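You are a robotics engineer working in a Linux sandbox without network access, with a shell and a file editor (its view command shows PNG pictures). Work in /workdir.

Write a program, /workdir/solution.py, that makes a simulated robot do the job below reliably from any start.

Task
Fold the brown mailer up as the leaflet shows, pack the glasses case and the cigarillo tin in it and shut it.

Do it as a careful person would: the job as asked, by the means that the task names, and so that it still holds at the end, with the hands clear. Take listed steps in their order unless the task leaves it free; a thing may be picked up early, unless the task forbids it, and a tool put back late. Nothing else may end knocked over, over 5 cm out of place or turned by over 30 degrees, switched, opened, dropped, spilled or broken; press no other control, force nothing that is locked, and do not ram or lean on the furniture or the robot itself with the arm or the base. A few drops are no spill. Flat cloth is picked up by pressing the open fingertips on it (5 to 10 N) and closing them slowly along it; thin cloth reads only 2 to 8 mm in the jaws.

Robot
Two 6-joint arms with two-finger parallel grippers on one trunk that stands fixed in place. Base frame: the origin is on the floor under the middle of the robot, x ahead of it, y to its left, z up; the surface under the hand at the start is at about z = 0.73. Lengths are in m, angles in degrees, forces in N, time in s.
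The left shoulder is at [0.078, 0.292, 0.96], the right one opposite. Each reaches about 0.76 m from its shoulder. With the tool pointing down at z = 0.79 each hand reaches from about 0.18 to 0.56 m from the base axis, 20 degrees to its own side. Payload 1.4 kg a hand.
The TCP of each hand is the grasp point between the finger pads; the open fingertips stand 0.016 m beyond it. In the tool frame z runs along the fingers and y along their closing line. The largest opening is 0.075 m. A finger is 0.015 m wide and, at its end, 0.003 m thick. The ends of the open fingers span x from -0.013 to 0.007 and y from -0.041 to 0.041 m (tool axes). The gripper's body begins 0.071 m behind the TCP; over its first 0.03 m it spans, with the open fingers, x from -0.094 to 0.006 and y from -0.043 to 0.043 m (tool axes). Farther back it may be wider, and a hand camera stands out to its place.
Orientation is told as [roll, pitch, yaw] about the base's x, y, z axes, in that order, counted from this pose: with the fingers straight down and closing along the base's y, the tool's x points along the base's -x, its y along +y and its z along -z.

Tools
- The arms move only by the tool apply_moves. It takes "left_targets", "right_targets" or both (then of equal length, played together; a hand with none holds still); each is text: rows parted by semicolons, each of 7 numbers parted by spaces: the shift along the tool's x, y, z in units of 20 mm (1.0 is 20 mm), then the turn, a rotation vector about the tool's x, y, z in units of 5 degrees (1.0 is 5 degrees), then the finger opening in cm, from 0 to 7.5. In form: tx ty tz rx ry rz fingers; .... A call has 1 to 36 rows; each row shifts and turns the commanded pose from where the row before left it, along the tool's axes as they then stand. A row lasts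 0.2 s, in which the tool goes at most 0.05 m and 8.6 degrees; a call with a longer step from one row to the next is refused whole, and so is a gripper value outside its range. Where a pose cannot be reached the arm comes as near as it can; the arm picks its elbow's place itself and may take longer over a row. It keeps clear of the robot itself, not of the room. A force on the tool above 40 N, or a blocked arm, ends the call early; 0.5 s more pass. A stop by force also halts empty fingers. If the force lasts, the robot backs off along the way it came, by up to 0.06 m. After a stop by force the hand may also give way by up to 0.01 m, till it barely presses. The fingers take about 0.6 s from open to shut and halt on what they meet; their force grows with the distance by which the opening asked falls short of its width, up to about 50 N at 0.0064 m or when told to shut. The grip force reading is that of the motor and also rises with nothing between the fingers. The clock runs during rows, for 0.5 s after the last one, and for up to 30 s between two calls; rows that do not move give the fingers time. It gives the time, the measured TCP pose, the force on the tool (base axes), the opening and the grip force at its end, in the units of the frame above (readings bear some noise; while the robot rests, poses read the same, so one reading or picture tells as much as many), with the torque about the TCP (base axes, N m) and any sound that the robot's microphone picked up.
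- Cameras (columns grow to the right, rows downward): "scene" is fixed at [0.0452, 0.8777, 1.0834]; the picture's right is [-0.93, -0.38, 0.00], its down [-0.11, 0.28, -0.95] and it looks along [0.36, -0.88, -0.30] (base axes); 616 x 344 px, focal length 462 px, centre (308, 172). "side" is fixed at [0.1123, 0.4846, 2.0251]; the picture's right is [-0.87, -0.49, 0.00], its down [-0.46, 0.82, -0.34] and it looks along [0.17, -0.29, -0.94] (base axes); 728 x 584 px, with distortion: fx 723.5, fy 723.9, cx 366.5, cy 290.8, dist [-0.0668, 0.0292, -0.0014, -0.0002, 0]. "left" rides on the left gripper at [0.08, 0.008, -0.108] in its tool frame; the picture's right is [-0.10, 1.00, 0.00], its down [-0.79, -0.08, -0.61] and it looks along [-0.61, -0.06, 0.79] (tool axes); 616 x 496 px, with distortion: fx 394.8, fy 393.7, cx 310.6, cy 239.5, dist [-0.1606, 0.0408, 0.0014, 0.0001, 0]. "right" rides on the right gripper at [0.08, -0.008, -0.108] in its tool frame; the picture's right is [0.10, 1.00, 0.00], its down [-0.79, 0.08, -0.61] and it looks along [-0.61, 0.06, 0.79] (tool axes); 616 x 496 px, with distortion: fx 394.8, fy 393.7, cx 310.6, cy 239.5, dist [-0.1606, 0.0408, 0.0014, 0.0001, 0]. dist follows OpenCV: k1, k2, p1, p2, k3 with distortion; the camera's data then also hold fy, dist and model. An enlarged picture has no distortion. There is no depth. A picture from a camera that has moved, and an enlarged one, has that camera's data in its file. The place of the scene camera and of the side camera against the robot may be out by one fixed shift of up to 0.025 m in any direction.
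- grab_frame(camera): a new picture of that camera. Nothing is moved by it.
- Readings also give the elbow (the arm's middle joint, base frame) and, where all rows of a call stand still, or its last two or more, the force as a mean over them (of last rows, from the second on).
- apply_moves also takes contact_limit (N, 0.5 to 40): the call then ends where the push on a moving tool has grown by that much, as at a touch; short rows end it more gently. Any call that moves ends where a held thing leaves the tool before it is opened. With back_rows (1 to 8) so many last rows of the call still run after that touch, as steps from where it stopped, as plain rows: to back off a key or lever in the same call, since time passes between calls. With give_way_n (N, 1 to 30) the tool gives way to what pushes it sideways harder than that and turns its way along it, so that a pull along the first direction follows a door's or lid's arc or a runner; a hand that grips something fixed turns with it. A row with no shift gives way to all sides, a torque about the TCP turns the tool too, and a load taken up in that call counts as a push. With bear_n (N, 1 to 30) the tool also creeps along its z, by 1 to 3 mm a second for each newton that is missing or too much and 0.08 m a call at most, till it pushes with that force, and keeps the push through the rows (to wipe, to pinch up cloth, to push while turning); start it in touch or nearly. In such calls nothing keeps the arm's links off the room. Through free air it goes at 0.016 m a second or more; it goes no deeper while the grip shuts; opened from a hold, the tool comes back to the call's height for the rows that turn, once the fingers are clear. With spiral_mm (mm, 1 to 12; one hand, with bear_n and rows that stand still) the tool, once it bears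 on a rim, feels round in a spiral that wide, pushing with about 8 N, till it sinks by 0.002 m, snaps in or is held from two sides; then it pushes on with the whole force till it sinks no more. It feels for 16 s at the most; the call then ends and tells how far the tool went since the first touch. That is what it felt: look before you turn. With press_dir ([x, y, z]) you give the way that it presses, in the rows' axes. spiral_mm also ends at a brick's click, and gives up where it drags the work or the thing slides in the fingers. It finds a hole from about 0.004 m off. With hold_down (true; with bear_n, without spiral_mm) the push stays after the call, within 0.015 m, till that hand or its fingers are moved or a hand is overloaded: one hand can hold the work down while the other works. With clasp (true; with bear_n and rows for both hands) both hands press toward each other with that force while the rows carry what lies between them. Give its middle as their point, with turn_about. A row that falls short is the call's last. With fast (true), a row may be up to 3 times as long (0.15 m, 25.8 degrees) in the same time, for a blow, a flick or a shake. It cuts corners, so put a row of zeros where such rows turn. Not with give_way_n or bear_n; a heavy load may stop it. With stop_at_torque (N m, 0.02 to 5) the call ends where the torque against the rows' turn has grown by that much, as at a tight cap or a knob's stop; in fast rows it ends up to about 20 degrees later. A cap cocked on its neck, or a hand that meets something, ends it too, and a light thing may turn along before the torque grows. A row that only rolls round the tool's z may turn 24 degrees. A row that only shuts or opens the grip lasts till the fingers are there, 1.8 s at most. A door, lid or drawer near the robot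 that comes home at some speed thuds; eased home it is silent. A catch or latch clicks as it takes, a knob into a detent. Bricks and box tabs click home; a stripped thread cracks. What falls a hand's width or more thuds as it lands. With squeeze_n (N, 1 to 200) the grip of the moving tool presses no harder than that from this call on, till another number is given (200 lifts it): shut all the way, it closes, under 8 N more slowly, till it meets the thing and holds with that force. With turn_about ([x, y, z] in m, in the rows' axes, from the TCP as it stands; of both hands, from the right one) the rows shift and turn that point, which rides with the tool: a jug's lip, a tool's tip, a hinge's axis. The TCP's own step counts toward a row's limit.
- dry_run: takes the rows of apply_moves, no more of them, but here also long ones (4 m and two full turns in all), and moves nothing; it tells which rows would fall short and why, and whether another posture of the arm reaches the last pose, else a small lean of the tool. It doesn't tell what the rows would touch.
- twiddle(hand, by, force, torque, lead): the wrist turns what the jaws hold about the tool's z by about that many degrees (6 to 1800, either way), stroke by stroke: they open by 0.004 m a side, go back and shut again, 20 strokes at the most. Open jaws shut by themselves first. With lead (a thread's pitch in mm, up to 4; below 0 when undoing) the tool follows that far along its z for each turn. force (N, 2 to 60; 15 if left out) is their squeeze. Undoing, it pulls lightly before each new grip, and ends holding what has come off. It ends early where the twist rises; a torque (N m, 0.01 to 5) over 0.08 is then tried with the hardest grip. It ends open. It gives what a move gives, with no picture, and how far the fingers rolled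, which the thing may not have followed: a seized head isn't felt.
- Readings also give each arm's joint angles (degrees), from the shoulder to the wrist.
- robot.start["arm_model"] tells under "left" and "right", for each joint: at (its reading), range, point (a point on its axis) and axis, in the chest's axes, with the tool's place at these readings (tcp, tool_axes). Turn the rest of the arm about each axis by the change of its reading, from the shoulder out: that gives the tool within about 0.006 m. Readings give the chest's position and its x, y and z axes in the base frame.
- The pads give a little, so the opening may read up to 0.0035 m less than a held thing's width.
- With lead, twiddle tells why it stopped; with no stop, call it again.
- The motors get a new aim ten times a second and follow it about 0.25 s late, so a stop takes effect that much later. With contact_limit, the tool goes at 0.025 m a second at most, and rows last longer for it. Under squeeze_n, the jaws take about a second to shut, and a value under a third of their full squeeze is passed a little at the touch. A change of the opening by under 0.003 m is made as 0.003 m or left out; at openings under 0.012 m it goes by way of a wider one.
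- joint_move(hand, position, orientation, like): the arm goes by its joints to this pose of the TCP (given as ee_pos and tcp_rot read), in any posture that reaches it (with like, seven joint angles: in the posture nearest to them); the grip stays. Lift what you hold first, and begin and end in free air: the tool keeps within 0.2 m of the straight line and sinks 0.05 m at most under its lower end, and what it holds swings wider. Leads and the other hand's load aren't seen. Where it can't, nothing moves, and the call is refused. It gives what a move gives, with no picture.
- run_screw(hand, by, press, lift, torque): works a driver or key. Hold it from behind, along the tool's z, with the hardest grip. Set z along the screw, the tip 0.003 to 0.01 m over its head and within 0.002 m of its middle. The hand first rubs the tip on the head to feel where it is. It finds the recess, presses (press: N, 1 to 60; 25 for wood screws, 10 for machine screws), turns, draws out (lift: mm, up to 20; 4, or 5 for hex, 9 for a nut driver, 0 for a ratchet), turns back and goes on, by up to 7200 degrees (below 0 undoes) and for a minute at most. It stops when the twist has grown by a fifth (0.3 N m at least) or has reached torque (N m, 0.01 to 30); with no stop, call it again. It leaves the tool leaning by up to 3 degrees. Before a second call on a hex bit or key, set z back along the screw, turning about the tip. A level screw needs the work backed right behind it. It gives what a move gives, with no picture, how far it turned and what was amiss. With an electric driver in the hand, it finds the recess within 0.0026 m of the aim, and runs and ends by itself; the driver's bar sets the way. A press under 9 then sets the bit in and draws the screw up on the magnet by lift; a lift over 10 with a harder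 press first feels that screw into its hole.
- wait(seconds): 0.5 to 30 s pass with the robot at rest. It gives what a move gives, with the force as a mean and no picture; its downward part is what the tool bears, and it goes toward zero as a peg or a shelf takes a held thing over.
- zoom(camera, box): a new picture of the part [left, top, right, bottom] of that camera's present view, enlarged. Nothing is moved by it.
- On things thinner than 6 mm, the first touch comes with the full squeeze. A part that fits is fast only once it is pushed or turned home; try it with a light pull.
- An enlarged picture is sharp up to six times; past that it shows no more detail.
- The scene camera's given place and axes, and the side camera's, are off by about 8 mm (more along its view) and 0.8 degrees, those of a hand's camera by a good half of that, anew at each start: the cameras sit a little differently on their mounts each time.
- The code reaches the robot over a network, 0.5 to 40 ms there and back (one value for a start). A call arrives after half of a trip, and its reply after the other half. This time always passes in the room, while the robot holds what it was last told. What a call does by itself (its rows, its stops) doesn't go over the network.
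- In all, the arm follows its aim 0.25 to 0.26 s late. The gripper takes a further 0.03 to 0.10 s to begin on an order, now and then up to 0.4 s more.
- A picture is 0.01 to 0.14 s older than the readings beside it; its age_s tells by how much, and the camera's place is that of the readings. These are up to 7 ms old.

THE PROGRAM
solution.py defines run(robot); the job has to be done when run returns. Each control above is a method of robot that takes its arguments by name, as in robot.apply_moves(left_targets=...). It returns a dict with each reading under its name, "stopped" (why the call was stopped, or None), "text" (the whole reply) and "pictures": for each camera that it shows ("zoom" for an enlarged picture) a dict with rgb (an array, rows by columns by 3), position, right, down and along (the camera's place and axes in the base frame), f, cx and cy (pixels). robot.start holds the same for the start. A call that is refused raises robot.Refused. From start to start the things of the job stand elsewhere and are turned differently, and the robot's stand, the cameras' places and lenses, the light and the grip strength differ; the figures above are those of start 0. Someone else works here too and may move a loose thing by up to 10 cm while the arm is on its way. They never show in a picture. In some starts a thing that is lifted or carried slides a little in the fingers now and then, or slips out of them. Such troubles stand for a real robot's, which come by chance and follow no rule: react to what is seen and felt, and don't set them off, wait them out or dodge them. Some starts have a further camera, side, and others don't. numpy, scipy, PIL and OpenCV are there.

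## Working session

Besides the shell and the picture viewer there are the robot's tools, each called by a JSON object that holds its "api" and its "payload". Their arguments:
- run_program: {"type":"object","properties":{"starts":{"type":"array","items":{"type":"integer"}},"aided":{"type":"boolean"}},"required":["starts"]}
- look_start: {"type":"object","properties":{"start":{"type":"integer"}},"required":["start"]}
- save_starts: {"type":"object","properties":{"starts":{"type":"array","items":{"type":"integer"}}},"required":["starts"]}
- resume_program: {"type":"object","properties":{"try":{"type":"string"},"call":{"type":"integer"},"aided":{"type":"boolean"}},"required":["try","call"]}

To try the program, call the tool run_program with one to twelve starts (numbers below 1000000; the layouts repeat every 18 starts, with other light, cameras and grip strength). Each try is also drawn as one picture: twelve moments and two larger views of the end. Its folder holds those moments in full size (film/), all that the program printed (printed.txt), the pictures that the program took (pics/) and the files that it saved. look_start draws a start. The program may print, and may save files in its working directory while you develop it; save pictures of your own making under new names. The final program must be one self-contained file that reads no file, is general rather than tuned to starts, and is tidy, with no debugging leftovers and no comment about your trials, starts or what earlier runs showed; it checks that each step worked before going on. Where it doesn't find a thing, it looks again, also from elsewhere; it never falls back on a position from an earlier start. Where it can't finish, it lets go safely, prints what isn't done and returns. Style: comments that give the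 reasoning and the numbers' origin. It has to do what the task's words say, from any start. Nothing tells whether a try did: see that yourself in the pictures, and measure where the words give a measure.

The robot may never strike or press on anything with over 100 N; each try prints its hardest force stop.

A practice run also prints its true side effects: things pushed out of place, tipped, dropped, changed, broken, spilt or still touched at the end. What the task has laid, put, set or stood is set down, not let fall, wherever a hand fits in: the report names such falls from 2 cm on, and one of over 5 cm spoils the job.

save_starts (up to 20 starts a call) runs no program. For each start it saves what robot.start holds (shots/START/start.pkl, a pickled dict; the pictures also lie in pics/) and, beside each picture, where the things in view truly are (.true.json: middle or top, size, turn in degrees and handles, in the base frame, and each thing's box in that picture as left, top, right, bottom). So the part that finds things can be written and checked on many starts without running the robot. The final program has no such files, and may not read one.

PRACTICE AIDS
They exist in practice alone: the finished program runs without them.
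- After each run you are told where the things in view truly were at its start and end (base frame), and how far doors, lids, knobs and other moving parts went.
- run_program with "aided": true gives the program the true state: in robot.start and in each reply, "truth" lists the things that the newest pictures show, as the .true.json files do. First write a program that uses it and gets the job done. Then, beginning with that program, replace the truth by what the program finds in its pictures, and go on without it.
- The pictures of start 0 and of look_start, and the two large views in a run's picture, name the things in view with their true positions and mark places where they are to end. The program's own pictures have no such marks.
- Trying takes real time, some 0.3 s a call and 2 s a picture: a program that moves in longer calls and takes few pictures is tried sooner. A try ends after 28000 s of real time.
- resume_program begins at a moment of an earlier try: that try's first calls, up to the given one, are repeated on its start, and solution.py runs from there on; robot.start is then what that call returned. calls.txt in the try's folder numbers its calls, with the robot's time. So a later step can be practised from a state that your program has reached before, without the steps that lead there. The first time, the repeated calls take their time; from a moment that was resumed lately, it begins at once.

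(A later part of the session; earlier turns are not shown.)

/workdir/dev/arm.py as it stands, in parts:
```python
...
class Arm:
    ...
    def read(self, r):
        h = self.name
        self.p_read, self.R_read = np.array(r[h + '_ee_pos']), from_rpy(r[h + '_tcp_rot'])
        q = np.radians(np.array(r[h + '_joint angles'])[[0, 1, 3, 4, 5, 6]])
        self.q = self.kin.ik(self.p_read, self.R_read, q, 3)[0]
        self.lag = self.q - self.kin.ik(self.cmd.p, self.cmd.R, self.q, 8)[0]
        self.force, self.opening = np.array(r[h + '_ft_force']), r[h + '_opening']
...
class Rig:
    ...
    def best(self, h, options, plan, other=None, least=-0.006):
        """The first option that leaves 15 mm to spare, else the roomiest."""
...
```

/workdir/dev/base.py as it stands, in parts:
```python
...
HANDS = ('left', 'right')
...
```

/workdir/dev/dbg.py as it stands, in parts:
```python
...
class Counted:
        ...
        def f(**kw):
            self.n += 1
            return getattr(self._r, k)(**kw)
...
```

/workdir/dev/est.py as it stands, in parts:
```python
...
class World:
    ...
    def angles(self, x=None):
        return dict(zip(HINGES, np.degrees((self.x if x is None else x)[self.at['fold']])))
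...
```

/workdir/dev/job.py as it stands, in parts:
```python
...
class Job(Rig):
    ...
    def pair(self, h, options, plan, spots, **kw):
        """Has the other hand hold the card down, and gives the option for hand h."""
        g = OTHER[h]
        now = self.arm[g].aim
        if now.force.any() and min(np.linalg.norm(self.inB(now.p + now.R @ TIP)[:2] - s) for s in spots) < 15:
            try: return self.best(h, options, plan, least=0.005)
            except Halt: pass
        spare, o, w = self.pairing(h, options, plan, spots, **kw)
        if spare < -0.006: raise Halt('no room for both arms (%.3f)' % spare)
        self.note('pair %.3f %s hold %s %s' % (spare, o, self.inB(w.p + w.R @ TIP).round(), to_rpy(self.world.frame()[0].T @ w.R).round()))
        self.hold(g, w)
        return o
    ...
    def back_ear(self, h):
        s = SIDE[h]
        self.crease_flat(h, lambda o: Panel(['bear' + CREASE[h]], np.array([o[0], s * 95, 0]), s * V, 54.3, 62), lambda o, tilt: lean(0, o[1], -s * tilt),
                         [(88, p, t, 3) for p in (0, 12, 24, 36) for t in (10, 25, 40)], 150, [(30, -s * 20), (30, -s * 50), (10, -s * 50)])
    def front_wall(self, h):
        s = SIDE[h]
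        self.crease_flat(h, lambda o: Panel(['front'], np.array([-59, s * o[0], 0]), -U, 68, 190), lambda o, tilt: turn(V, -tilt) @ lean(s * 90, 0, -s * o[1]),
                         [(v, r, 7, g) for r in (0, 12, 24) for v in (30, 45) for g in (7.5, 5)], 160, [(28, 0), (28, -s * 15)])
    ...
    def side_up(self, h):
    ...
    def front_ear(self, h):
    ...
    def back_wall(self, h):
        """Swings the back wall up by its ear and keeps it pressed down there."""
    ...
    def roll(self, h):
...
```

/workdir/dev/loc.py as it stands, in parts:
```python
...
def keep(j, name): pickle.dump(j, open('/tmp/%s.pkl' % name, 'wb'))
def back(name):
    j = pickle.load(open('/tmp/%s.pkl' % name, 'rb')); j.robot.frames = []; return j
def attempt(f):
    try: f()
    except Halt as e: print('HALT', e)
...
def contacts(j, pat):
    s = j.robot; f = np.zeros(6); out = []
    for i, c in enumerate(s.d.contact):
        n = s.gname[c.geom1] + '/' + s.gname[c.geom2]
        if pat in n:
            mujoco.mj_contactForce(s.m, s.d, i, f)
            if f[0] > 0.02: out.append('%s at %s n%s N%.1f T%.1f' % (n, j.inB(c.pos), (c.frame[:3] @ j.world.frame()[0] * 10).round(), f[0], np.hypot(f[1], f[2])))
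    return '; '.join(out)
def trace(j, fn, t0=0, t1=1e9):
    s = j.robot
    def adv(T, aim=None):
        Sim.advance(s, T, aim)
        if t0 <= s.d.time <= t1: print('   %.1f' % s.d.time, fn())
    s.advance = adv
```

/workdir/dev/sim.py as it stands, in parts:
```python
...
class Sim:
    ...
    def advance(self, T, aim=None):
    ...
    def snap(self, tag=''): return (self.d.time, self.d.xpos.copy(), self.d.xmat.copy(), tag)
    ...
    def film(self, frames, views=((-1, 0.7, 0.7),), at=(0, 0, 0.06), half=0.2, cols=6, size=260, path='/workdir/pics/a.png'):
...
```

```bash
cd /workdir/dev && cat vis.py dbg.py loc.py; cat /tmp/t2.py
```

```text
# ---- mailer model (mm, flat blank frame: u toward the lid, v to the left)
def _mirror(half):
    return half + [(u, -v) for u, v in half[::-1]]

def _blank():
    P = {}
    P['base'] = (None, None, None, [(-59, -98), (59, -98), (59, 98), (-59, 98)])
    P['front'] = ('base', (-59, 0), (0, 1), _mirror([(-116, 0.1), (-118.5, 7), (-127, 11), (-127, 95), (-59, 95)]))
    P['back'] = ('base', (59, 0), (0, -1), _mirror([(127, 95), (59, 95)]))
    P['lid'] = ('back', (127, 0), (0, -1), _mirror([(241.5, 87.5), (127, 87.5)]))
    P['flap'] = ('lid', (241.5, 0), (0, -1), _mirror([(302.5, 60), (300.5, 69.5), (296, 76), (289, 80.5), (281, 82), (241.5, 82)]))
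    ear = [(62.3, 95), (62.3, 145.3), (66, 149.3), (108.7, 149.3), (122.7, 124.5), (124.5, 95)]
    for n, s in (('L', 1), ('R', -1)):
        def add(name, parent, v, pts):
            P[name + n] = (parent, (0, s * v), (s, 0), [(a, s * b) for a, b in pts])
        add('fear', 'front', 95, [(-u, v) for u, v in ear])
        add('bear', 'back', 95, ear)
        add('outer', 'base', 98.2, [(59, 98.2), (60.5, 104), (60.5, 166.3), (-60.5, 166.3), (-60.5, 104), (-59, 98.2)])
        add('top', 'outer' + n, 166.3, [(56.2, 166.3), (56, 173), (-56, 173), (-56.2, 166.3)])
        add('inner', 'top' + n, 173, [(56, 173), (53, 238.3), (-53, 238.3), (-56, 173)])
        add('wing', 'lid', 87.5, [(129.8, 87.5), (131.2, 97), (135, 106), (141, 115), (151.4, 126), (164.8, 136.7), (178, 145.3), (213.5, 145.3), (234.6, 87.5)])
    out = {}
    for name, (parent, at, axis, pts) in P.items():
        pts = np.array(pts, float) / 1000
        if np.sum(pts[:, 0] * np.roll(pts[:, 1], -1) - pts[:, 1] * np.roll(pts[:, 0], -1)) < 0:
            pts = pts[::-1]
        out[name] = dict(parent=parent, poly=pts, at=None if at is None else np.array([*at, 0]) / 1000,
                         axis=None if axis is None else np.array([*axis, 0.0]))
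    return out

PANELS = _blank()
NAMES = list(PANELS)
HALF = 0.0015
TABLE = 0.73

def inside(poly, p):
    a, b = poly, np.roll(poly, -1, 0)
    x, y = p[:, :1], p[:, 1:2]
    cross = ((a[:, 1] > y) != (b[:, 1] > y)) & (x < a[:, 0] + (y - a[:, 1]) * (b[:, 0] - a[:, 0]) / (b[:, 1] - a[:, 1] + 1e-12))
    return cross.sum(1) % 2 == 1

def _edge_points(gap=0.004):
    pts, tan, idx, cut = [], [], [], []
    for i, name in enumerate(NAMES):
        loops = [PANELS[name]['poly']]
        if name == 'base':
            for su in (1, -1):
                for sv in (1, -1):
                    u, v = sorted([su * 0.0185, su * 0.0435]), sorted([sv * 0.089, sv * 0.094])
                    loops.append(np.array([(u[0], v[0]), (u[0], v[1]), (u[1], v[1]), (u[1], v[0])]))
        for k, loop in enumerate(loops):
            for a, b in zip(loop, np.roll(loop, -1, 0)):
                length = np.linalg.norm(b - a)
                if length < 0.0045: continue
                n = max(1, int(length / gap))
                t = (b - a) / length
                p = a + np.outer((np.arange(n) + 0.5) / n, b - a)
                beyond = p + 0.0008 * np.array([t[1], -t[0]])
                free = np.ones(n, bool)
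                if k == 0:
                    for o in NAMES: free &= ~inside(PANELS[o]['poly'], beyond)
                pts += list(p); tan += [t] * n; idx += [i] * n; cut += list(free)
    z = np.zeros((len(pts), 1))
    return np.hstack([pts, z]), np.hstack([tan, z]), np.array(idx), np.array(cut)

EDGE_P, EDGE_T, EDGE_I, EDGE_CUT = _edge_points()

def fold(ang):
    """Rotation and shift of every panel from the flat blank's frame to the box frame (mid-plane at z=0)."""
    Rs, ts = {}, {}
    for name, p in PANELS.items():
        if p['parent'] is None:
            Rs[name], ts[name] = np.eye(3), np.array([0, 0, HALF])
        else:
            H = rotmat(p['axis'] * np.radians(ang.get(name, 0.0)))
            Rp = Rs[p['parent']]
            Rs[name], ts[name] = Rp @ H, ts[p['parent']] + Rp @ (p['at'] - H @ p['at'])
    return np.array([Rs[n] for n in NAMES]), np.array([ts[n] for n in NAMES])

class View:
    def __init__(self, pic):
        self.rgb = pic['rgb']
        u, _, vt = np.linalg.svd(np.array([pic['right'], pic['down'], pic['along']], float).T)
        self.R, self.p = u @ vt, np.array(pic['position'], float)
        self.f = np.array([pic['f'], pic.get('fy', pic['f'])], float)
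        self.c = np.array([pic['cx'], pic['cy']], float)
        self.dist = np.array(pic.get('dist', np.zeros(5)), float)
        self.size = np.array(self.rgb.shape[1::-1])
        im = cv2.GaussianBlur(self.rgb.astype(np.float32), (0, 0), 0.7)
        self.im = im
        self.warm = (im[..., 0] - im[..., 2]) / (im[..., 0] + im[..., 2] + 25)
    def pix(self, C):
        """Pixels of points in the camera's frame."""
        xy = C[..., :2] / np.maximum(C[..., 2:], 1e-3)
        x, y = xy[..., 0], xy[..., 1]
        r2 = np.minimum(x * x + y * y, 1.6)
        k1, k2, p1, p2, k3 = self.dist
        g = 1 + r2 * (k1 + r2 * (k2 + r2 * k3))
        d = np.stack([x * g + 2 * p1 * x * y + p2 * (r2 + 2 * x * x), y * g + p1 * (r2 + 2 * y * y) + 2 * p2 * x * y], -1)
        return d * self.f + self.c - 0.5
    def project(self, P):
        return self.pix((np.asarray(P) - self.p) @ self.R)
    def rays(self, px):
        K = np.array([[self.f[0], 0, self.c[0] - 0.5], [0, self.f[1], self.c[1] - 0.5], [0, 0, 1]])
        xy = cv2.undistortPointsIter(np.asarray(px, float).reshape(-1, 1, 2), K, self.dist, None, None, (3, 20, 1e-6))[:, 0]
        return np.hstack([xy, np.ones((len(xy), 1))]) @ self.R.T
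    def on_plane(self, px, z):
        d = self.rays(px)
        return self.p + d * ((z - self.p[2]) / d[:, 2:])
    def sample(self, img, px):
        px = px.astype(np.float32)
        return cv2.remap(img, px[..., 0], px[..., 1], cv2.INTER_LINEAR, borderMode=cv2.BORDER_REPLICATE)

import pickle, os
np.set_printoptions(precision=1, suppress=True, linewidth=200)
def truth(r):
    return {t['name'].replace('brown mailer', '').strip() or 'box': t for t in r.get('truth', [])}
SHORT = {'front wall': 'front', 'back wall': 'back', 'lid': 'lid'}
for _s, _n in (('left', 'L'), ('right', 'R')):
    SHORT.update({_s + ' front ear': 'fear' + _n, _s + ' back ear': 'bear' + _n, _s + ' outer wall': 'outer' + _n, _s + ' wall top': 'top' + _n, _s + ' inner wall': 'inner' + _n, _s + ' lid wing': 'wing' + _n})
def tangles(r):
    return {SHORT.get(n, 'flap' if 'flap' in n else n): t['now'] for n, t in truth(r).items() if 'now' in t}
def angles(r):
    T = truth(r)
    s = ' '.join('%s=%.0f' % (n, a) for n, a in tangles(r).items() if abs(a) > 0.7)
    if 'box' in T: s += ' box %s %s t%s' % (T['box']['centre'], T['box']['yaw'] + 90, T['box']['tilt'])
    return s
def zoom(robot, c, p, half):
    cam = robot.start['pictures'].get(c) or CAMS[c]; d = np.array(p) - cam['position']
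    H, W = cam['rgb'].shape[:2]
    z = d @ cam['along']; x = cam['cx'] + cam['f'] * (d @ cam['right']) / z; y = cam['cy'] + cam['f'] * (d @ cam['down']) / z
    w = cam['f'] * half / z
    return robot.zoom(camera=c, box=[int(max(0, x - w * W / H)), int(max(0, y - w)), int(min(W, x + w * W / H)), int(min(H, y + w))])
CAMS = {}
class Counted:
    def __init__(self, robot, n=0): self._r, self.n, self.start, self.Refused = robot, n, robot.start, robot.Refused
    def __getattr__(self, k):
        def f(**kw):
            self.n += 1
            return getattr(self._r, k)(**kw)
        return f
def save(rig, name):
    r = rig.robot; rig.robot = None
    CAMS.update({c: p for c, p in r.start['pictures'].items() if c in ('scene', 'side')})
    pickle.dump(dict(n=r.n, cams=CAMS, last=rig.last, world={k: v for k, v in vars(rig.world).items() if k != 'kin'}, kin={h: vars(k) for h, k in rig.world.kin.items()},
                     arm={h: {k: tuple(v) if k in ('aim', 'cmd') else v for k, v in vars(a).items() if k not in ('world', 'kin')} for h, a in rig.arm.items()},
                     extra={k: v for k, v in vars(rig).items() if k not in ('robot', 'last', 'world', 'arm')}), open('%s.pkl' % name, 'wb'))
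    rig.robot = r
    print('SAVED', name, 'at call', r.n)
def load(robot, path, cls=None):
    d = pickle.load(open(path, 'rb'))
    rig = object.__new__(cls or Aided); rig.robot = Counted(robot, d['n']); rig.last = d['last']; CAMS.update(d['cams'])
    rig.robot.start = dict(robot.start, pictures=dict(CAMS))
    rig.world = object.__new__(World); vars(rig.world).update(d['world']); rig.world.kin = {}
    rig.arm = {}; vars(rig).update(d['extra'])
    for h in HANDS:
        k = rig.world.kin[h] = object.__new__(Kin); vars(k).update(d['kin'][h])
        a = rig.arm[h] = object.__new__(Arm); vars(a).update(d['arm'][h]); a.aim, a.cmd = Way(*a.aim[:3], np.r_[a.aim[3], 0, 0, 0][:6]), Way(*a.cmd[:3]); a.world, a.kin = rig.world, k
    return rig
class Aided(Job):
    pics = False
    def __init__(self, robot):
        Job.__init__(self, Counted(robot)); self.true_box()
    def true_box(self):
        T = truth(self.last); W = self.world
        if 'box' in T:
            W.x[W.at['box']] = [*T['box']['centre'][:2], np.radians(T['box']['yaw'] + 90)]
            for k, sd in enumerate((0.0005, 0.0005, 0.005)): W.loosen(W.at['box'].start + k, sd, keep=False)
        for n, v in tangles(self.last).items():
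            if n in HINGES: W.set_fold(n, v, 0.3)
    def look(self, h, tips=False):
        self.true_box(); W = self.world
        s = self.shoot(h); t = self.find_tips(s) if tips else None
        if t is not None: self.tips[h].append(t); W.mount[h] = np.median(self.tips[h], 0)
        f = W.update(s, tries=6 if tips else 1)
        print('  look', h, None if t is None else t * 1000, f['good'], f['seen'], '%.1f' % f['cost'], np.degrees(W.x[W.at[h]]), np.degrees(W.local[h]))
    def note(self, tag):
        print('%5.1f #%d %s | %s | %s' % (self.last['time_s'], self.robot.n, tag, angles(self.last), ' '.join('%s F%s' % (self.inB(a.true()[0] + a.true()[1] @ TIP).round(), a.force.round()) for a in self.arm.values())))
        if self.pics and not tag.startswith('pair'): zoom(self.robot, 'scene', self.B(20, 0, 50), 0.16)
    def calib(self):
        self.tips = {h: [] for h in HANDS}
        z = FREE
        self.move({'left': [Way(np.array([0.27, 0.5, 0.98]), turn(UP, 30) @ R0, 7.5, z)], 'right': [Way(np.array([0.3, -0.35, 0.98]), R0, 7.5, z)]}, step=0.04, deg=8)
        for h, sg in SIDE.items():
            home = self.arm[h].aim
            for u, v, zz, yaw, tilt in ((60, 100, 150, 0, 0), (20, 120, 100, -60, 20), (60, 60, 100, 50, 10)):
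                p = self.B(u, sg * v, zz)
                out = unit(np.r_[(p - [0.06, sg * 0.3, 0])[:2], 0])
                far = np.linalg.norm((p - [0.06, sg * 0.3, 0])[:2])
                R = turn(np.cross(out, UP), tilt + max(0, far - 0.42) * 200) @ turn(UP, np.degrees(np.arctan2(out[1], out[0])) + sg * yaw) @ R0
                self.move({h: [Way(p, R, 7.5, z)]}, rest=2, step=0.04, deg=8)
                self.look(h, True)
            self.move({h: [home]}, step=0.04, deg=8)
import sys, time, copy, pickle, traceback
sys.path.insert(0, '/workdir/dev')
from sim import Sim
for f in 'base vis body est arm job'.split(): exec(compile(open('/workdir/dev/%s.py' % f).read(), f, 'exec'))
np.set_printoptions(precision=1, suppress=True, linewidth=220)
LAG_GAIN = np.zeros(6); FLEX = 0
class Loc(Job):
    quiet = False
    def __init__(self, sim, err=0):
        Job.__init__(self, sim); self.err = err
        for h in HANDS:
            self.world.x[self.world.at[h]] = 0; self.arm[h].sync(sim.start)
            sim.off[h] = err * np.radians([0.12, 0.12, 0.15, 0.25, 0.25, 0.6]) * sim.rng.normal(size=6)
        self.look()
    def look(self, h=None, *a, **k):
        s, W = self.robot, self.world
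        p, yaw, tilt = s.pose(); n = s.rng.normal
        W.x[W.at['box']] = [p[0] + n() * self.err * 0.0006, p[1] + n() * self.err * 0.0006, np.radians(yaw + n() * self.err * 0.4)]
        W.x[W.at['fold']] = np.radians([a + (abs(a) > 3) * n() * self.err * 2 for a in s.angles().values()])
    def note(self, tag):
        s = self.robot; p, yaw, tilt = s.pose(); s.frames.append(s.snap(tag[:30]))
        for k in [k for k in s.touch if k[0] == 'board' and k[1] in ('case', 'tin')]: del s.touch[k]
        t = s.touched()
        if not self.quiet: print('%5.1f %s | %s | box %.0f %.0f %.1f t%.0f | %s' % (s.d.time, tag, ' '.join('%s=%.0f' % (n, a) for n, a in s.angles().items() if abs(a) > 1.5), p[0] * 1000, p[1] * 1000, yaw, tilt, t))
def keep(j, name): pickle.dump(j, open('/tmp/%s.pkl' % name, 'wb'))
def back(name):
    j = pickle.load(open('/tmp/%s.pkl' % name, 'rb')); j.robot.frames = []; return j
def attempt(f):
    try: f()
    except Halt as e: print('HALT', e)
def why(j, h, ways, other=None):
    kin = j.arm[h].kin; q = kin.guess(ways[0].p)
    for w in ways:
        q, err = kin.ik(w.p, w.R, q); b = balls(kin, q, w.grip)
        print('  ', h, j.inB(w.p), 'err %.3f' % err, np.degrees(q).round(), 'beam %.3f' % off_box(b[:, :3], b[:, 3], *BEAM), 'card %.3f' % j.world.off_card(b), '' if other is None else 'other %.3f' % apart(b, other))
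import mujoco
def contacts(j, pat):
    s = j.robot; f = np.zeros(6); out = []
    for i, c in enumerate(s.d.contact):
        n = s.gname[c.geom1] + '/' + s.gname[c.geom2]
        if pat in n:
            mujoco.mj_contactForce(s.m, s.d, i, f)
            if f[0] > 0.02: out.append('%s at %s n%s N%.1f T%.1f' % (n, j.inB(c.pos), (c.frame[:3] @ j.world.frame()[0] * 10).round(), f[0], np.hypot(f[1], f[2])))
    return '; '.join(out)
def trace(j, fn, t0=0, t1=1e9):
    s = j.robot
    def adv(T, aim=None):
        Sim.advance(s, T, aim)
        if t0 <= s.d.time <= t1: print('   %.1f' % s.d.time, fn())
    s.advance = adv
exec(open('/workdir/dev/loc.py').read())
t=time.time()
s=Sim(3,box=(0.385,0.14,-6)); j=Loc(s)
def go():
    j.back_ear('left'); keep(j,'a1')
    j.front_wall('left'); keep(j,'a2')
    j.front_ear('left'); keep(j,'a3')
    j.side_up('left'); keep(j,'a4')
    j.back_ear('right'); keep(j,'a5')
    j.front_ear('right'); keep(j,'a6')
    j.back_wall('right'); keep(j,'a7')
    j.roll('left'); keep(j,'a8')
attempt(go); print(time.time()-t)
s.film([f for f in s.frames if f[3][:4] in ('over','rest','up','held','swun','down','pinc','roll')]+[s.snap()],half=0.22)
```

```bash
cd /workdir/dev && cat sim.py; cat e21.py
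```

```text
"""My own practice model of the cell (from my measurements), with the robot's call interface."""
import mujoco, pickle, json, glob, numpy as np, cv2
exec(open('/workdir/dev/base.py').read()); exec(open('/workdir/dev/vis.py').read())
from scipy.spatial import ConvexHull
HINGES = NAMES[1:]
LENGTH = dict(front=190, back=190, lid=175, flap=164, fear=62, bear=62, outer=118, top=112, inner=112, wing=105)
LONG = {'front': 'front wall', 'back': 'back wall', 'lid': 'lid', 'flap': 'flap'}
for s_, n_ in (('left', 'L'), ('right', 'R')):
    LONG.update({'fear' + n_: s_ + ' front ear', 'bear' + n_: s_ + ' back ear', 'outer' + n_: s_ + ' outer wall', 'top' + n_: s_ + ' wall top', 'inner' + n_: s_ + ' inner wall', 'wing' + n_: s_ + ' lid wing'})
S = lambda a: ' '.join('%.6g' % x for x in np.ravel(a))
def boxv(x, y, z): return np.array([(a, b, c) for a in x for b in y for c in z], float)
def cyl(c, ax, r, a, b, n=10):
    ax = unit(ax); e = unit(np.cross(ax, [0.3, 0.5, 0.8])); f = np.cross(ax, e)
    return np.array([np.array(c) + ax * t + r * (e * np.cos(k) + f * np.sin(k)) for t in (a, b) for k in np.arange(n) * 2 * np.pi / n])
def finger():
    L = [(16, -6.5, 5.5, 3, 3), (-7, -28.5, 6, 6.5, 5), (-32, -52, 6, 15, 6), (-52, -79, 6, 22, 10)]
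    lv = lambda z, a, b, tb, ta: [(a, 0, z), (b, 0, z), (a, ta, z), (b, tb, z)]
    return [np.array(lv(*a) + lv(*b), float) for a, b in zip(L, L[1:])] + [boxv((-94, 6), (0, 24), (-52, -69))]
class Refused(Exception): pass
class Sim:
    Refused = Refused
    def __init__(self, start=8, box=None, k=0.0026, seed=0, mu=0.5, muf=0.7, err=0.0, neg=60, lock=True):
        st = self.st = pickle.load(open('/workdir/shots/%d/start.pkl' % start, 'rb'))
        T = {}
        for f in glob.glob('/workdir/shots/%d/pics/*.true.json' % start):
            T.update({t['name']: t for t in json.load(open(f))['things']})
        self.rng = rng = np.random.default_rng(seed)
        if 'grey parts board' not in T:
            G_ = [T[n] for n in ('glasses case', 'cigarillo tin') if n in T]
            T['grey parts board'] = dict(centre=[*np.mean([g['centre'][:2] for g in G_], 0), 0.734], size=[0.16, 0.17, 0.008], yaw=G_[0]['yaw'])
        b = T['brown mailer']; box = box or (*b['centre'][:2], b['yaw'] + 90)
        self.kin = {h: Kin(st['arm_model'][h], np.array(st['chest position'])) for h in HANDS}
        self.shape, meshes = {}, []
        def G(name, v, col, extra):
            meshes.append('<mesh name="%s" vertex="%s"/>' % (name, S(v))); self.shape[name] = (np.array(v), col)
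            return '<geom name="%s" type="mesh" mesh="%s" %s/>' % (name, name, extra)
        def panel(n):
            P = PANELS[n]; poly = P['poly'].copy()
            if P['parent']:
                d = np.abs(np.cross(P['axis'], np.c_[poly, 0 * poly[:, 0]] - P['at'])[:, 2])
                out = np.cross(P['axis'], UP)[:2] * -1
                poly[d < 1e-4] += out * 0.001
            if n.startswith('inner'): poly[:, 1] = np.clip(poly[:, 1], -0.2372, 0.2372)
            if n == 'base': poly = poly * [0.98, 0.99]
            v = np.array([(*p, z) for p in poly for z in (-HALF, HALF)])
            col = (110, 160, 205) if not n[:4] in ('fear', 'bear', 'wing') else (90, 190, 190)
            s = G(n, v, col, 'density="170" contype="1" conaffinity="7" friction="%g"' % mu)
            if P['parent']:
                kk = k * LENGTH[n.rstrip('LR')] * rng.uniform(1 - 4 * err * 0.05, 1 + 4 * err * 0.05)
                s = '<joint name="%s" pos="%s" axis="%s" stiffness="%g" damping="%g" armature="2e-5" range="%g 172"/>' % (n, S(P['at']), S(P['axis']), kk, kk * 0.04, -neg) + s
            return s + ''.join('<body name="%s">%s</body>' % (c, panel(c)) for c in NAMES if PANELS[c]['parent'] == n)
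        w = '<geom name="table" type="plane" size="2 2 .1" pos="0 0 .73" friction="%g" contype="0" conaffinity="7"/>' % mu
        w += '<body name="base" pos="%g %g .7315" euler="0 0 %g"><freejoint name="box"/>%s</body>' % (*box, panel('base'))
        for n, col, m in (('grey parts board', (90, 90, 90), 0), ('glasses case', (160, 80, 30), 0.08), ('cigarillo tin', (40, 40, 190), 0.05)):
            t = T[n]; v = boxv(*[(-s / 2, s / 2) for s in t['size']]); key = n.split()[-1]
            w += '<body name="%s" pos="%s" euler="0 0 %g">%s%s</body>' % (key, S(np.array(t['centre']) + [0, 0, 0.0005 * (m > 0)]), t['yaw'], '<freejoint/>' * (m > 0), G(key, v, col, 'mass="%g" friction=".5" contype="1" conaffinity="7"' % (m or 1)))
        w += G('beam', boxv((-0.1, 0.145), (-0.45, 0.45), (0.80, 0.89)), (70, 70, 70), 'contype="0" conaffinity="7"')
        act = eq = ''
        for i, h in enumerate(HANDS):
            K = self.kin[h]; ex = 'mass="0.02" contype="%d" conaffinity="%d" friction="%%g"' % (2 << i, 1 + (4 >> i))
            col = (75, 60, 60) if i == 0 else (60, 60, 80)
            tool = lambda v: K.p0 + np.array(v) / 1000 @ K.R0.T
            cam = boxv(*[(-12.5, 12.5)] * 3) @ turn([0, 1, 0], -38).T + [88, 8 - 16 * i, -118]
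            parts = [[], [cyl(K.pt[1], K.pt[2] - K.pt[1], 0.03, 0.05, 0.26, 6)], [cyl(K.pt[3], K.pt[2] - K.pt[3], 0.03, 0.03, 0.22, 6)],
                     [cyl(K.pt[3], K.ax[3], 0.036, -0.032, 0.032), cyl(K.pt[4], K.ax[4], 0.03, -0.003, 0.052), np.r_[cyl(K.pt[4], K.ax[4], 0.025, -0.005, 0.005), cyl(K.pt[3], K.ax[4], 0.025, 0.02, 0.03)]],
                     [tool(cyl([-44, 0, 0], [0, 0, 1], 29, -130, -192))],
                     [tool(v) for v in (boxv((-90, 4), (-43, 43), (-70, -85)), cyl([-44, 0, 0], [0, 0, 1], 29, -85, -129), boxv((-97, -75), (-13, 13), (-85, -108)), cam, boxv((-20, 80), (-4, 4), (-112, -120)))]]
            s = ''
            for j in range(6):
                kp = (80, 80, 80, 10, 10, 10)[j]; fr = kp * np.radians((0.4, 1.1, 0.75, 0.7, 0.65, 0.6)[j]) * rng.uniform(1 - 0.2 * err, 1 + 0.2 * err)
                s += '<body name="%s%d" gravcomp="1"><inertial pos="%s" mass="%g" diaginertia=".001 .001 .001"/><joint name="%s%d" pos="%s" axis="%s" armature="%g" frictionloss="%g" solreffriction=".004 1" solimpfriction=".9999 .9999 .001"/>' % (
                    h, j, S(K.pt[min(j + 1, 5)]), (0.3, 0.6, 0.5, 0.3, 0.3, 0.4)[j], h, j, S(K.pt[j]), S(K.ax[j]), 0.03 if j < 3 else 0.004, fr)
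                s += ''.join(G('%s_%d%d' % (h, j, n), v, col, ex % 0.5) for n, v in enumerate(parts[j]))
                act += '<position joint="%s%d" kp="%g" kv="%g"/>' % (h, j, kp, kp * 0.1)
            for sg, nm in ((1, 'p'), (-1, 'm')):
                s += '<body name="%sf%s" gravcomp="1"><joint name="%sf%s" type="slide" axis="%s" range="-.001 .0375" armature="1" damping="60"/>' % (h, nm, h, nm, S(sg * K.R0[:, 1]))
                s += ''.join(G('%s_f%s%d' % (h, nm, n), tool(v * [1, sg, 1]), col, ex % muf) for n, v in enumerate(finger())) + '</body>'
            act += '<position joint="%sfp" kp="30000" forcerange="-100 100"/>' % h
            eq += '<joint joint1="%sfp" joint2="%sfm" solref=".004 1" solimp=".999 .999 .001"/>' % (h, h)
            w += s + '</body>' * 6
        for sd in 'LR':
            eq += '<joint name="lock%s" joint1="inner%s" joint2="top%s" polycoef="3.1416 -1 0 0 0" active="false"/><joint name="lockb%s" joint1="outer%s" polycoef="1.5708 0 0 0 0" active="false"/>' % ((sd,) * 5)
        excl = ''.join('<exclude body1="%sfp" body2="%sfm"/>' % (h, h) for h in HANDS) + ''.join('<exclude body1="outer%s" body2="inner%s"/>' % (s, s) for s in '')
        xml = '<mujoco><option timestep=".002" integrator="implicitfast" cone="elliptic" impratio="10" tolerance="1e-7"/><default><geom solref=".005 1" solimp=".995 .999 .001"/></default><asset>%s</asset><worldbody>%s</worldbody><actuator>%s</actuator><equality>%s</equality><contact>%s</contact></mujoco>' % (''.join(meshes), w, act, eq, excl)
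        m = self.m = mujoco.MjModel.from_xml_string(xml); d = self.d = mujoco.MjData(m)
        adr = lambda n: m.joint(n).qposadr[0]
        self.hq = np.array([adr(n) for n in HINGES]); self.k0 = m.jnt_stiffness[[m.joint(n).id for n in HINGES]].copy(); self.hj = [m.joint(n).id for n in HINGES]; self.peak = np.zeros(16); self.relax = np.zeros(16)
        self.jq = {h: [adr('%s%d' % (h, j)) for j in range(6)] for h in HANDS}; self.fq = {h: [adr(h + 'fp'), adr(h + 'fm')] for h in HANDS}
        self.off = {h: np.zeros(6) for h in HANDS}
        self.cmd, self.qc, self.grip, self.squeeze = {}, {}, {}, {h: 50 for h in HANDS}
        for i, h in enumerate(HANDS):
            K = self.kin[h]; self.qc[h] = K.at.copy(); self.cmd[h] = K.fk(K.at)[:2]; self.grip[h] = 0.075
            d.qpos[self.fq[h]] = 0.0375; d.ctrl[7 * i + 6] = 0.0375
        self.faces = {}
        for n, (v, col) in self.shape.items():
            H = ConvexHull(v); fs = []
            for e in np.unique(np.round(H.equations, 4), axis=0):
                p = v[np.abs(v @ e[:3] + e[3]) < 1.5e-4]; c = p - p.mean(0)
                if len(p) < 3: continue
                a = unit(c[0]); fs.append((p[np.argsort(np.arctan2(c @ np.cross(e[:3], a), c @ a))], e[:3]))
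            self.faces[n] = fs
        self.gname = [m.geom(i).name for i in range(m.ngeom)]
        self.lock, self.frames, self.every, self.touch, self.sound = lock, [], None, {}, []
        self.advance(0.1); self.start = dict(self.reply(), arm_model=st['arm_model'], pictures={}, **{'chest position': st['chest position']})
    def __getstate__(self): return vars(self)
    def advance(self, T, aim=None):
        m, d = self.m, self.d; n = max(1, int(round(T / 0.02))); c0 = d.ctrl.copy()
        for k in range(n):
            for i, h in enumerate(HANDS):
                if aim and h in aim: d.ctrl[7 * i:7 * i + 6] = c0[7 * i:7 * i + 6] + (aim[h] - self.kin[h].at + self.off[h] - c0[7 * i:7 * i + 6]) * (k + 1) / n
                now = d.qpos[self.fq[h][0]]; g = self.grip[h] / 2 - 0.0005 * (self.grip[h] == 0); c = d.ctrl[7 * i + 6]
                d.ctrl[7 * i + 6] = max(np.clip(g, c - 0.0013, c + 0.0013), now - 2 * self.squeeze[h] / 30000 - (0.0003 if d.qvel[m.joint(h + 'fp').dofadr[0]] < -0.003 else 0))
            mujoco.mj_step(m, d, 10)
            th = np.degrees(d.qpos[self.hq]); rest = np.degrees(m.qpos_spring[self.hq])
            self.peak = np.maximum(self.peak, np.abs(th))
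            fwd = np.maximum(27.5, 0.47 * self.peak); e = th - rest
            new = np.clip(rest, th - fwd, th + 27.5); e = th - new
            new += (np.maximum(e - 0.87 * fwd, 0) + np.minimum(e + 0.85 * 27.5, 0)) * 0.02 / 1.7
            m.qpos_spring[self.hq] = np.radians(new); m.jnt_stiffness[self.hj] = self.k0 * 27.5 / fwd
            A = dict(zip(HINGES, th))
            for sd in 'LR':
                if self.lock and not d.eq_active[m.equality('lock' + sd).id] and abs(A['outer' + sd] - 90) < 6 and A['outer' + sd] + A['top' + sd] + A['inner' + sd] > 266:
                    d.eq_active[[m.equality('lock' + sd).id, m.equality('lockb' + sd).id]] = 1; self.sound.append('click')
            if k % 5 == 0:
                f = np.zeros(6); tot = {}
                for ci in np.nonzero((m.geom_contype[d.contact.geom1] > 1) | (m.geom_contype[d.contact.geom2] > 1) | (m.geom_bodyid[d.contact.geom1] > 1))[0]:
                    c = d.contact[ci]; mujoco.mj_contactForce(m, d, ci, f)
                    key = tuple(sorted((self.gname[c.geom1], self.gname[c.geom2]))); tot[key] = tot.get(key, 0) + f[0]
                for key, v in tot.items():
                    if v > 0.05: self.touch[key] = max(self.touch.get(key, 0), v)
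            if self.every and int(round(d.time / 0.02)) % int(self.every / 0.02) == 0: self.frames.append(self.snap())
    def snap(self, tag=''): return (self.d.time, self.d.xpos.copy(), self.d.xmat.copy(), tag)
    def angles(self): return dict(zip(HINGES, np.degrees(self.d.qpos[self.hq])))
    def pose(self, name='base'):
        b = self.d.body(name); R = b.xmat.reshape(3, 3)
        return b.xpos.copy(), np.degrees(np.arctan2(R[1, 0], R[0, 0])), np.degrees(np.arccos(min(1, R[2, 2])))
    def touched(self):
        s = ' '.join('%s/%s:%.1f' % (*k, v) for k, v in self.touch.items()).replace('left_', 'L').replace('right_', 'R'); self.touch = {}
        return s
    def reply(self, text='', stopped=None):
        r = dict(time_s=self.d.time, text=text + ' '.join(self.sound), stopped=stopped, pictures={}); self.sound = []
        for i, h in enumerate(HANDS):
            K = self.kin[h]; q = self.d.qpos[self.jq[h]] + K.at - self.off[h]; p, R, J = K.jac(q)
            w = -np.linalg.solve(J.T, self.d.actuator_force[7 * i:7 * i + 6])
            r.update({h + '_ee_pos': p, h + '_tcp_rot': to_rpy(R), h + '_ft_force': w[:3], h + '_opening': max(0, self.d.qpos[self.fq[h]].sum()), h + '_grasp_force': max(0, -self.d.actuator_force[7 * i + 6] / 2),
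                      h + '_joint angles': np.degrees(np.insert(q, 2, 0))})
        p, yaw, tilt = self.pose()
        r['truth'] = [dict(name='brown mailer', centre=list(np.round(p, 4)), yaw=round(yaw - 90, 1), tilt=round(tilt, 1))] + [dict(name='brown mailer ' + LONG[n], now=a, centre=[0, 0, 0], local=1) for n, a in self.angles().items()]
        for n, full in (('case', 'glasses case'), ('tin', 'cigarillo tin')):
            p, yaw, tilt = self.pose(n); r['truth'].append(dict(name=full, centre=list(p), yaw=yaw, tilt=tilt))
        return r
    def apply_moves(self, left_targets=None, right_targets=None, squeeze_n=None, **kw):
        rows = {h: np.array([r.split() for r in t.split(';')], float) for h, t in zip(HANDS, (left_targets, right_targets)) if t}
        text = ''
        for h in rows:
            if squeeze_n: self.squeeze[h] = min(50, squeeze_n)
        for i in range(len(next(iter(rows.values())))):
            aim = {}
            for h, r in rows.items():
                p, R = self.cmd[h]; self.cmd[h] = (p + R @ r[i, :3] * 0.02, R @ rotmat(np.radians(r[i, 3:6] * 5)))
                aim[h], e = self.kin[h].ik(*self.cmd[h], self.qc[h], 10); self.qc[h] = aim[h]; self.grip[h] = r[i, 6] / 100
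                if e > 0.003: text = h + ' hand out of reach'
            self.advance(0.2, aim)
        self.advance(0.5)
        return self.reply(text)
    def wait(self, seconds):
        self.advance(seconds); return self.reply()
    def draw(self, fr, eye, at, half, size=300):
        """Orthographic z-buffer drawing."""
        z = unit(np.array(at) - eye); x = unit(np.cross(z, UP if abs(z[2]) < 0.99 else [1, 0, 0])); C = np.stack([x, np.cross(z, x), z], 1); s = size / 2 / half
        im = np.full((size, size, 3), 235, np.uint8); zb = np.full((size, size), 1e9, np.float32)
        for n, fs in self.faces.items():
            b = self.m.geom(n).bodyid[0]; R, t = fr[2][b].reshape(3, 3), fr[1][b]
            if n == 'beam' or n[-3:] in ('_10', '_20'): continue
            for p, nr in fs:
                nc = R @ nr @ C
                if nc[2] > -0.02: continue
                P = (p @ R.T + t - at) @ C * s + [size / 2, size / 2, 0]
                lo = np.clip(np.floor(P[:, :2].min(0)).astype(int), 0, size); hi = np.clip(np.ceil(P[:, :2].max(0)).astype(int) + 1, 0, size)
                if (hi <= lo).any(): continue
                mk = np.zeros((hi[1] - lo[1], hi[0] - lo[0]), np.uint8); q = np.round((P[:, :2] - lo) * 16).astype(np.int32)
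                cv2.fillConvexPoly(mk, q, 1, shift=4); cv2.polylines(mk, [q], True, 2, shift=4)
                D = np.clip(P[0, 2] - (nc[0] * (np.arange(lo[0], hi[0])[None] - P[0, 0]) + nc[1] * (np.arange(lo[1], hi[1])[:, None] - P[0, 1])) / nc[2], P[:, 2].min(), P[:, 2].max())
                Z, I = zb[lo[1]:hi[1], lo[0]:hi[0]], im[lo[1]:hi[1], lo[0]:hi[0]]
                k = (mk > 0) & (D < Z); Z[k] = D[k]; col = np.array(self.shape[n][1]) * (0.85 + 0.35 * abs(R @ nr @ unit([-0.4, 0.3, 0.85]))) * (1.5 if '_' in n else 1)
                I[k] = np.minimum(col, 255); I[k & (mk == 2)] = col * 0.45
        cv2.putText(im, '%.1f %s' % (fr[0], fr[3]), (2, 12), 0, 0.42, (0, 0, 200), 1)
        return im
    def film(self, frames, views=((-1, 0.7, 0.7),), at=(0, 0, 0.06), half=0.2, cols=6, size=260, path='/workdir/pics/a.png'):
        b = self.m.body('base').id; rows = []
        for a in range(0, len(frames), cols):
            for e in views:
                r = []
                for fr in frames[a:a + cols]:
                    R = frames[0][2][b].reshape(3, 3); R = rotmat(UP * np.arctan2(R[1, 0], R[0, 0])); c = np.r_[frames[0][1][b][:2], 0.73] + R @ at
                    r.append(self.draw(fr, c + R @ e, c, half, size))
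                rows.append(np.hstack(r + [r[0] * 0] * (cols - len(r))))
        cv2.imwrite(path, np.vstack(rows))
def run(robot):
    j = load(robot, '/workdir/runs/028_start2/near.pkl'); h = 'left'; a = j.arm[h]; g = 'right'
    c, e = np.array([-59, 45, 0]), -U
    def show(tag):
        p, Rt = a.true(); T = truth(j.last)
        print(tag, angles(j.last), 'pad', j.inB(p + Rt @ (TIP + [0, np.sign(R[:, 1] @ e) * a.opening / 2, 0])), 'lag', np.degrees(a.lag), 'F', a.force @ j.world.frame()[0])
    hold = lambda back: j.way((30, 8, 3), lean(90, 0, 40), 0, (-back, 0, -16))
    w0 = j.arm[g].aim; N = 11
    R = turn(np.cross(UP, e), 7) @ turn(UP, 90) @ R0; pad = np.sign(R[:, 1] @ e)
    c1 = np.array([-59, 32, 0])
    at = lambda r, z, f=(0, 0, 0): j.way(c1 + e * r + UP * z, R, 7.5, f, pad)
    j.move({h: [at(76, 15), at(73, 8)]}, step=0.01); j.settle(h)
    j.move({h: [at(73, 0.5), at(68, 0, -5 * e - UP)]}, step=0.004); show('touch')
    j.move({h: [at(68, 0, -N * e)], g: [w0._replace(force=hold(N / 2).force)]}, step=0.004); show('push')
    ws = []
    for deg in range(5, 51, 5):
        r, t = rise(e, deg); ws.append(j.way(c1 + r * 68, R, 7.5, -r * N * (1 - deg / 120) + t * min(4, deg / 4), pad))
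    j.move({h: ws}, step=0.006); show('up')
    j.move({h: [at(54, 52), at(76, 48)], g: [w0]}, step=0.01); show('off')
    j.lift_off(g); j.hold(g, j.way((25, -60, 3), lean(0, 25, 35), 0, (0, 0, -14)))
    save(j, 'up')
    for top in (90, 115, 135, 150):
        j.true_box(); st = tangles(j.last)['front']
        ways = j.overfold(c, e, 68, R, st, top)
        j.move({h: ways[:1]}, step=0.015); j.move({h: ways[1:]}, step=0.008); show('over')
        if top == 150: j.move({h: ways[-1:]}, rest=15); show('held')
        j.move({h: [slack(w) for w in j.overfold(c, e, 68, R, top * 0.5 - 5, top)[::-4]]}, step=0.015); show('rest')
    j.lift_off(h, 0.05); show('end'); save(j, 'wall')
```

View /workdir/start0/pics/000_side.png

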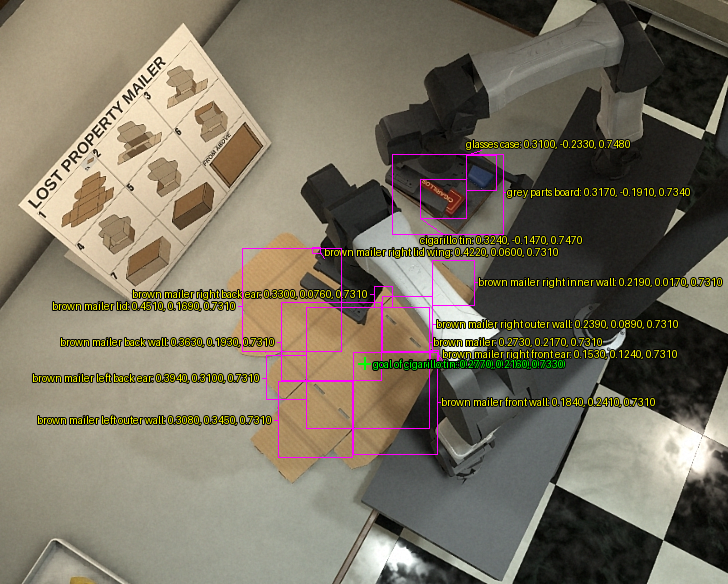

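View /workdir/start0/pics/000_scene.png

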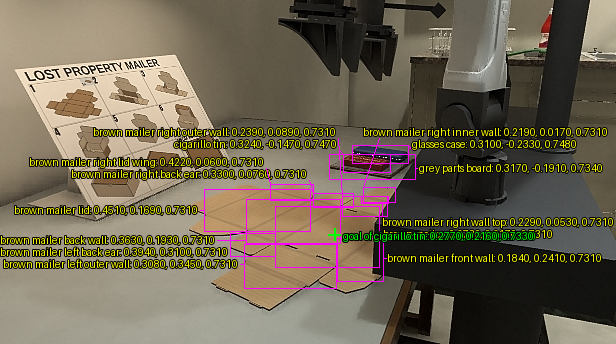

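```bash
cd /workdir && time python3 /tmp/t2.py
```

```text
  0.1 pair 0.016 (88, 0, 10, 3) hold [ 34. -20.   4.] [20. -9. -3.] |  | box 385 140 -6.0 t0 | 
 15.3 lifted | bearL=35 | box 385 140 -6.0 t0 | base/Rfm0:17.5 Lfp0/table:6.4 bearL/Lfp0:6.1
 16.8 let go | bearL=29 | box 385 140 -6.0 t0 | base/Rfm0:23.3
 26.5 over | bearL=152 | box 385 140 -6.1 t0 | base/Rfm0:24.1 bearL/Lfp0:2.5
 28.8 rest | bearL=88 | box 385 140 -6.1 t0 | base/Rfm0:23.8 bearL/Lfp0:1.6
 28.8 best 0.021 (30, 24, 7, 5) | bearL=88 | box 385 140 -6.1 t0 | 
 38.8 lifted | front=7 bearL=88 | box 386 139 -6.3 t0 | base/Rfm0:24.2 front/Lfp0:11.4
 40.7 let go | front=7 bearL=88 | box 386 139 -6.3 t0 | base/Rfm0:18.3
HALT the front did not come up
5.936639308929443
real	0m6.641s
user	0m6.633s
sys	0m0.104s
```

```bash
cd /workdir && cat > /tmp/t3.py <<'E'
exec(open('/workdir/dev/loc.py').read())
j=back('a1'); s=j.robot
trace(j, lambda: 'front=%.1f '%s.angles()['front']+contacts(j,'left_'), 34.5, 39)
attempt(lambda: j.front_wall('left'))
E
python3 /tmp/t3.py
```

```text
 28.8 best 0.021 (30, 24, 7, 5) | bearL=88 | box 385 140 -6.1 t0 | 
   34.6 front=0.0 
   34.8 front=-0.0 front/left_fp0 at [-127.    31.4    1.4] n[-10.   0.   0.] N2.4 T1.7
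   35.0 front=-0.0 front/left_fp0 at [-127.    31.4    1.4] n[-10.   0.  -0.] N4.9 T2.6
   35.5 front=-0.0 front/left_fp0 at [-126.9   31.4    1.3] n[-10.   0.  -0.] N4.8 T2.4
   35.7 front=-0.0 front/left_fp0 at [-127.    31.4    1.3] n[-10.  -0.  -0.] N7.1 T1.9
   35.9 front=-0.0 front/left_fp0 at [-126.9   31.4    1.3] n[-10.   0.   0.] N9.4 T1.4
   36.1 front=0.3 front/left_fp0 at [-126.3   31.5    1.2] n[-10.   0.   0.] N11.5 T0.9
   36.3 front=0.7 front/left_fp0 at [-126.3   31.5    1.9] n[-10.   0.   0.] N10.9 T0.8
   36.5 front=5.3 front/left_fp0 at [-126.    31.5    7.4] n[-10.   0.   1.] N10.8 T1.0
   36.7 front=10.3 front/left_fp0 at [-125.2   31.5   13.3] n[-10.   0.   2.] N10.6 T1.6
   36.9 front=15.3 front/left_fp0 at [-123.9   31.5   19.1] n[-10.   0.   3.] N10.4 T2.2
   37.1 front=20.0 front/left_fp0 at [-122.2   31.5   24.5] n[-9.  0.  3.] N9.9 T2.8
   37.3 front=24.5 front/left_fp0 at [-120.2   31.5   29.4] n[-9.  0.  4.] N9.2 T3.3
   37.5 front=28.7 front/left_fp0 at [-117.9   31.5   34. ] n[-9.  0.  5.] N8.6 T3.7
   37.7 front=33.0 front/left_fp0 at [-115.3   31.5   38.4] n[-8.  0.  5.] N8.1 T3.7
   37.9 front=9.3 
   38.1 front=7.4 
   38.3 front=7.4 
   38.8 front=7.4 
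 38.8 lifted | front=7 bearL=88 | box 386 139 -6.3 t0 | base/Rfm0:24.2 front/Lfp0:11.4
 40.7 let go | front=7 bearL=88 | box 386 139 -6.3 t0 | base/Rfm0:18.3
HALT the front did not come up
```

```bash
cd /workdir && cat > /tmp/t3.py <<'E'
exec(open('/workdir/dev/loc.py').read())
j=back('a1'); s=j.robot
def adv(T, aim=None):
    if 37.3<s.d.time<37.9:
        c0=s.d.ctrl.copy()
        for k in range(10):
            a={h: c0[7*i:7*i+6]+s.kin[h].at-s.off[h]+(aim[h]-s.kin[h].at+s.off[h]-c0[7*i:7*i+6])*(k+1)/10 for i,h in enumerate(HANDS) if h in aim}
            Sim.advance(s,0.02,a); print('%.2f'%s.d.time,'front=%.1f '%s.angles()['front']+contacts(j,'left_'))
    else: Sim.advance(s,T,aim)
s.advance=adv
attempt(lambda: j.front_wall('left'))
E
python3 /tmp/t3.py
```

```text
 28.8 best 0.021 (30, 24, 7, 5) | bearL=88 | box 385 140 -6.1 t0 | 
37.52 front=29.1 front/left_fp0 at [-117.7   31.5   34.4] n[-9.  0.  5.] N8.5 T3.7
37.54 front=29.6 front/left_fp0 at [-117.5   31.5   34.9] n[-9.  0.  5.] N8.5 T3.7
37.56 front=30.0 front/left_fp0 at [-117.2   31.5   35.3] n[-9.  0.  5.] N8.5 T3.7
37.58 front=30.4 front/left_fp0 at [-116.9   31.5   35.7] n[-9.  0.  5.] N8.4 T3.7
37.60 front=30.8 front/left_fp0 at [-116.7   31.5   36.2] n[-9.  0.  5.] N8.4 T3.7
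37.62 front=31.3 front/left_fp0 at [-116.4   31.5   36.6] n[-9.  0.  5.] N8.3 T3.7
37.64 front=31.7 front/left_fp0 at [-116.1   31.5   37.1] n[-9.  0.  5.] N8.3 T3.7
37.66 front=32.2 front/left_fp0 at [-115.9   31.5   37.5] n[-8.  0.  5.] N8.2 T3.7
37.68 front=32.6 front/left_fp0 at [-115.6   31.5   38. ] n[-8.  0.  5.] N8.2 T3.7
37.70 front=33.0 front/left_fp0 at [-115.3   31.5   38.4] n[-8.  0.  5.] N8.1 T3.7
37.72 front=33.5 front/left_fp0 at [-115.    31.5   38.9] n[-8.  0.  6.] N8.1 T3.7
37.74 front=33.9 front/left_fp0 at [-114.7   31.5   39.3] n[-8.  0.  6.] N8.1 T3.7
37.76 front=34.4 front/left_fp0 at [-114.4   31.5   39.7] n[-8.  0.  6.] N8.0 T3.7
37.78 front=34.8 front/left_fp0 at [-114.1   31.5   40.2] n[-8.  0.  6.] N8.0 T3.7
37.80 front=35.2 front/left_fp0 at [-113.8   31.5   40.6] n[-8.  0.  6.] N5.8 T4.0
37.82 front=24.5 
37.84 front=17.4 
37.86 front=13.2 
37.88 front=10.7 
37.90 front=9.3 
 38.8 lifted | front=7 bearL=88 | box 386 139 -6.3 t0 | base/Rfm0:25.6 front/Lfp0:11.4
 40.7 let go | front=7 bearL=88 | box 386 139 -6.3 t0 | base/Rfm0:18.3
HALT the front did not come up
```

```bash
cd /workdir && python3 - <<'E'
s=open('dev/job.py').read()
s=s.replace("""            try: return self.best(h, options, plan, least=0.005)
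""","""            try: return self.best(h, options[:3], plan, least=0.005)
""")
open('dev/job.py','w').write(s)
E
cat > /tmp/t3.py <<'E'
exec(open('/workdir/dev/loc.py').read())
j=back('a1'); s=j.robot
def go():
    j.front_wall('left'); keep(j,'a2')
    j.front_ear('left'); keep(j,'a3')
    j.side_up('left'); keep(j,'a4')
    j.back_ear('right'); keep(j,'a5')
    j.front_ear('right'); keep(j,'a6')
    j.back_wall('right'); keep(j,'a7')
    j.roll('left'); keep(j,'a8')
attempt(go)
s.film([f for f in s.frames if f[3][:4] in ('over','rest','up','held','swun','down','pinc','roll')]+[s.snap()],half=0.22)
E
python3 /tmp/t3.py
```

```text
 28.8 pair 0.016 (45, 0, 7, 7.5) hold [ 32. -15.   3.] [45. -7. -7.] | bearL=88 | box 385 140 -6.1 t0 | 
 44.7 lifted | front=49 bearL=88 | box 390 139 -7.5 t0 | base/Rfm0:21.6 front/Lfp0:10.9
 46.6 let go | front=22 bearL=88 | box 390 139 -7.5 t0 | base/Rfm0:20.7 front/Lfp0:6.0
 58.1 over | front=145 fearL=-25 bearL=88 fearR=-25 | box 418 130 -9.7 t0 | base/Rfm0:68.4 front/Lfp0:11.6 fearR/R53:3.4 fearL/outerL:3.6 fearR/outerR:3.7
 60.6 rest | front=84 fearL=-4 bearL=88 fearR=-4 | box 418 131 -9.8 t0 | base/Rfm0:47.4 front/Lfp0:9.4
 60.6 pair 0.016 0 hold [ 34. -51.   4.] [ 38. -20. -15.] | front=84 fearL=-4 bearL=88 fearR=-4 | box 418 131 -9.8 t0 | 
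 68.3 astride | front=84 fearL=-4 bearL=88 fearR=-4 | box 417 150 -10.2 t0 | base/Rfm0:31.2
 76.1 over | front=81 fearL=143 bearL=88 fearR=-4 | box 425 148 -14.6 t0 | base/Rfm0:51.2 fearL/Lfp0:66.7 fearL/Lfm1:10.2 fearL/Lfp1:6.3 fearL/Lfm0:88.0 fearL/outerL:17.2 front/Lfm0:56.6
 80.7 rest | front=85 fearL=82 bearL=88 fearR=-4 | box 420 143 -11.6 t0 | base/Rfm0:41.1 front/Lfm0:12.9 fearL/Lfp0:48.1 fearL/Lfm0:38.7
 80.7 pair 0.016 (-5, 0, 15) hold [ 14. -31.   4.] [ 38. -20. -15.] | front=85 fearL=82 bearL=88 fearR=-4 | box 420 143 -11.6 t0 | 
 94.1 lifted | front=85 fearL=82 bearL=88 topL=27 innerL=28 fearR=-4 | box 422 146 -11.6 t0 | base/Rfm0:21.7 Lfp0/table:4.1 innerL/Lfp0:7.2
 95.8 let go | front=85 fearL=82 bearL=88 fearR=-4 | box 422 146 -11.6 t0 | base/Rfm0:36.6 innerL/Lfp0:4.0
HALT the innerL did not come up
```

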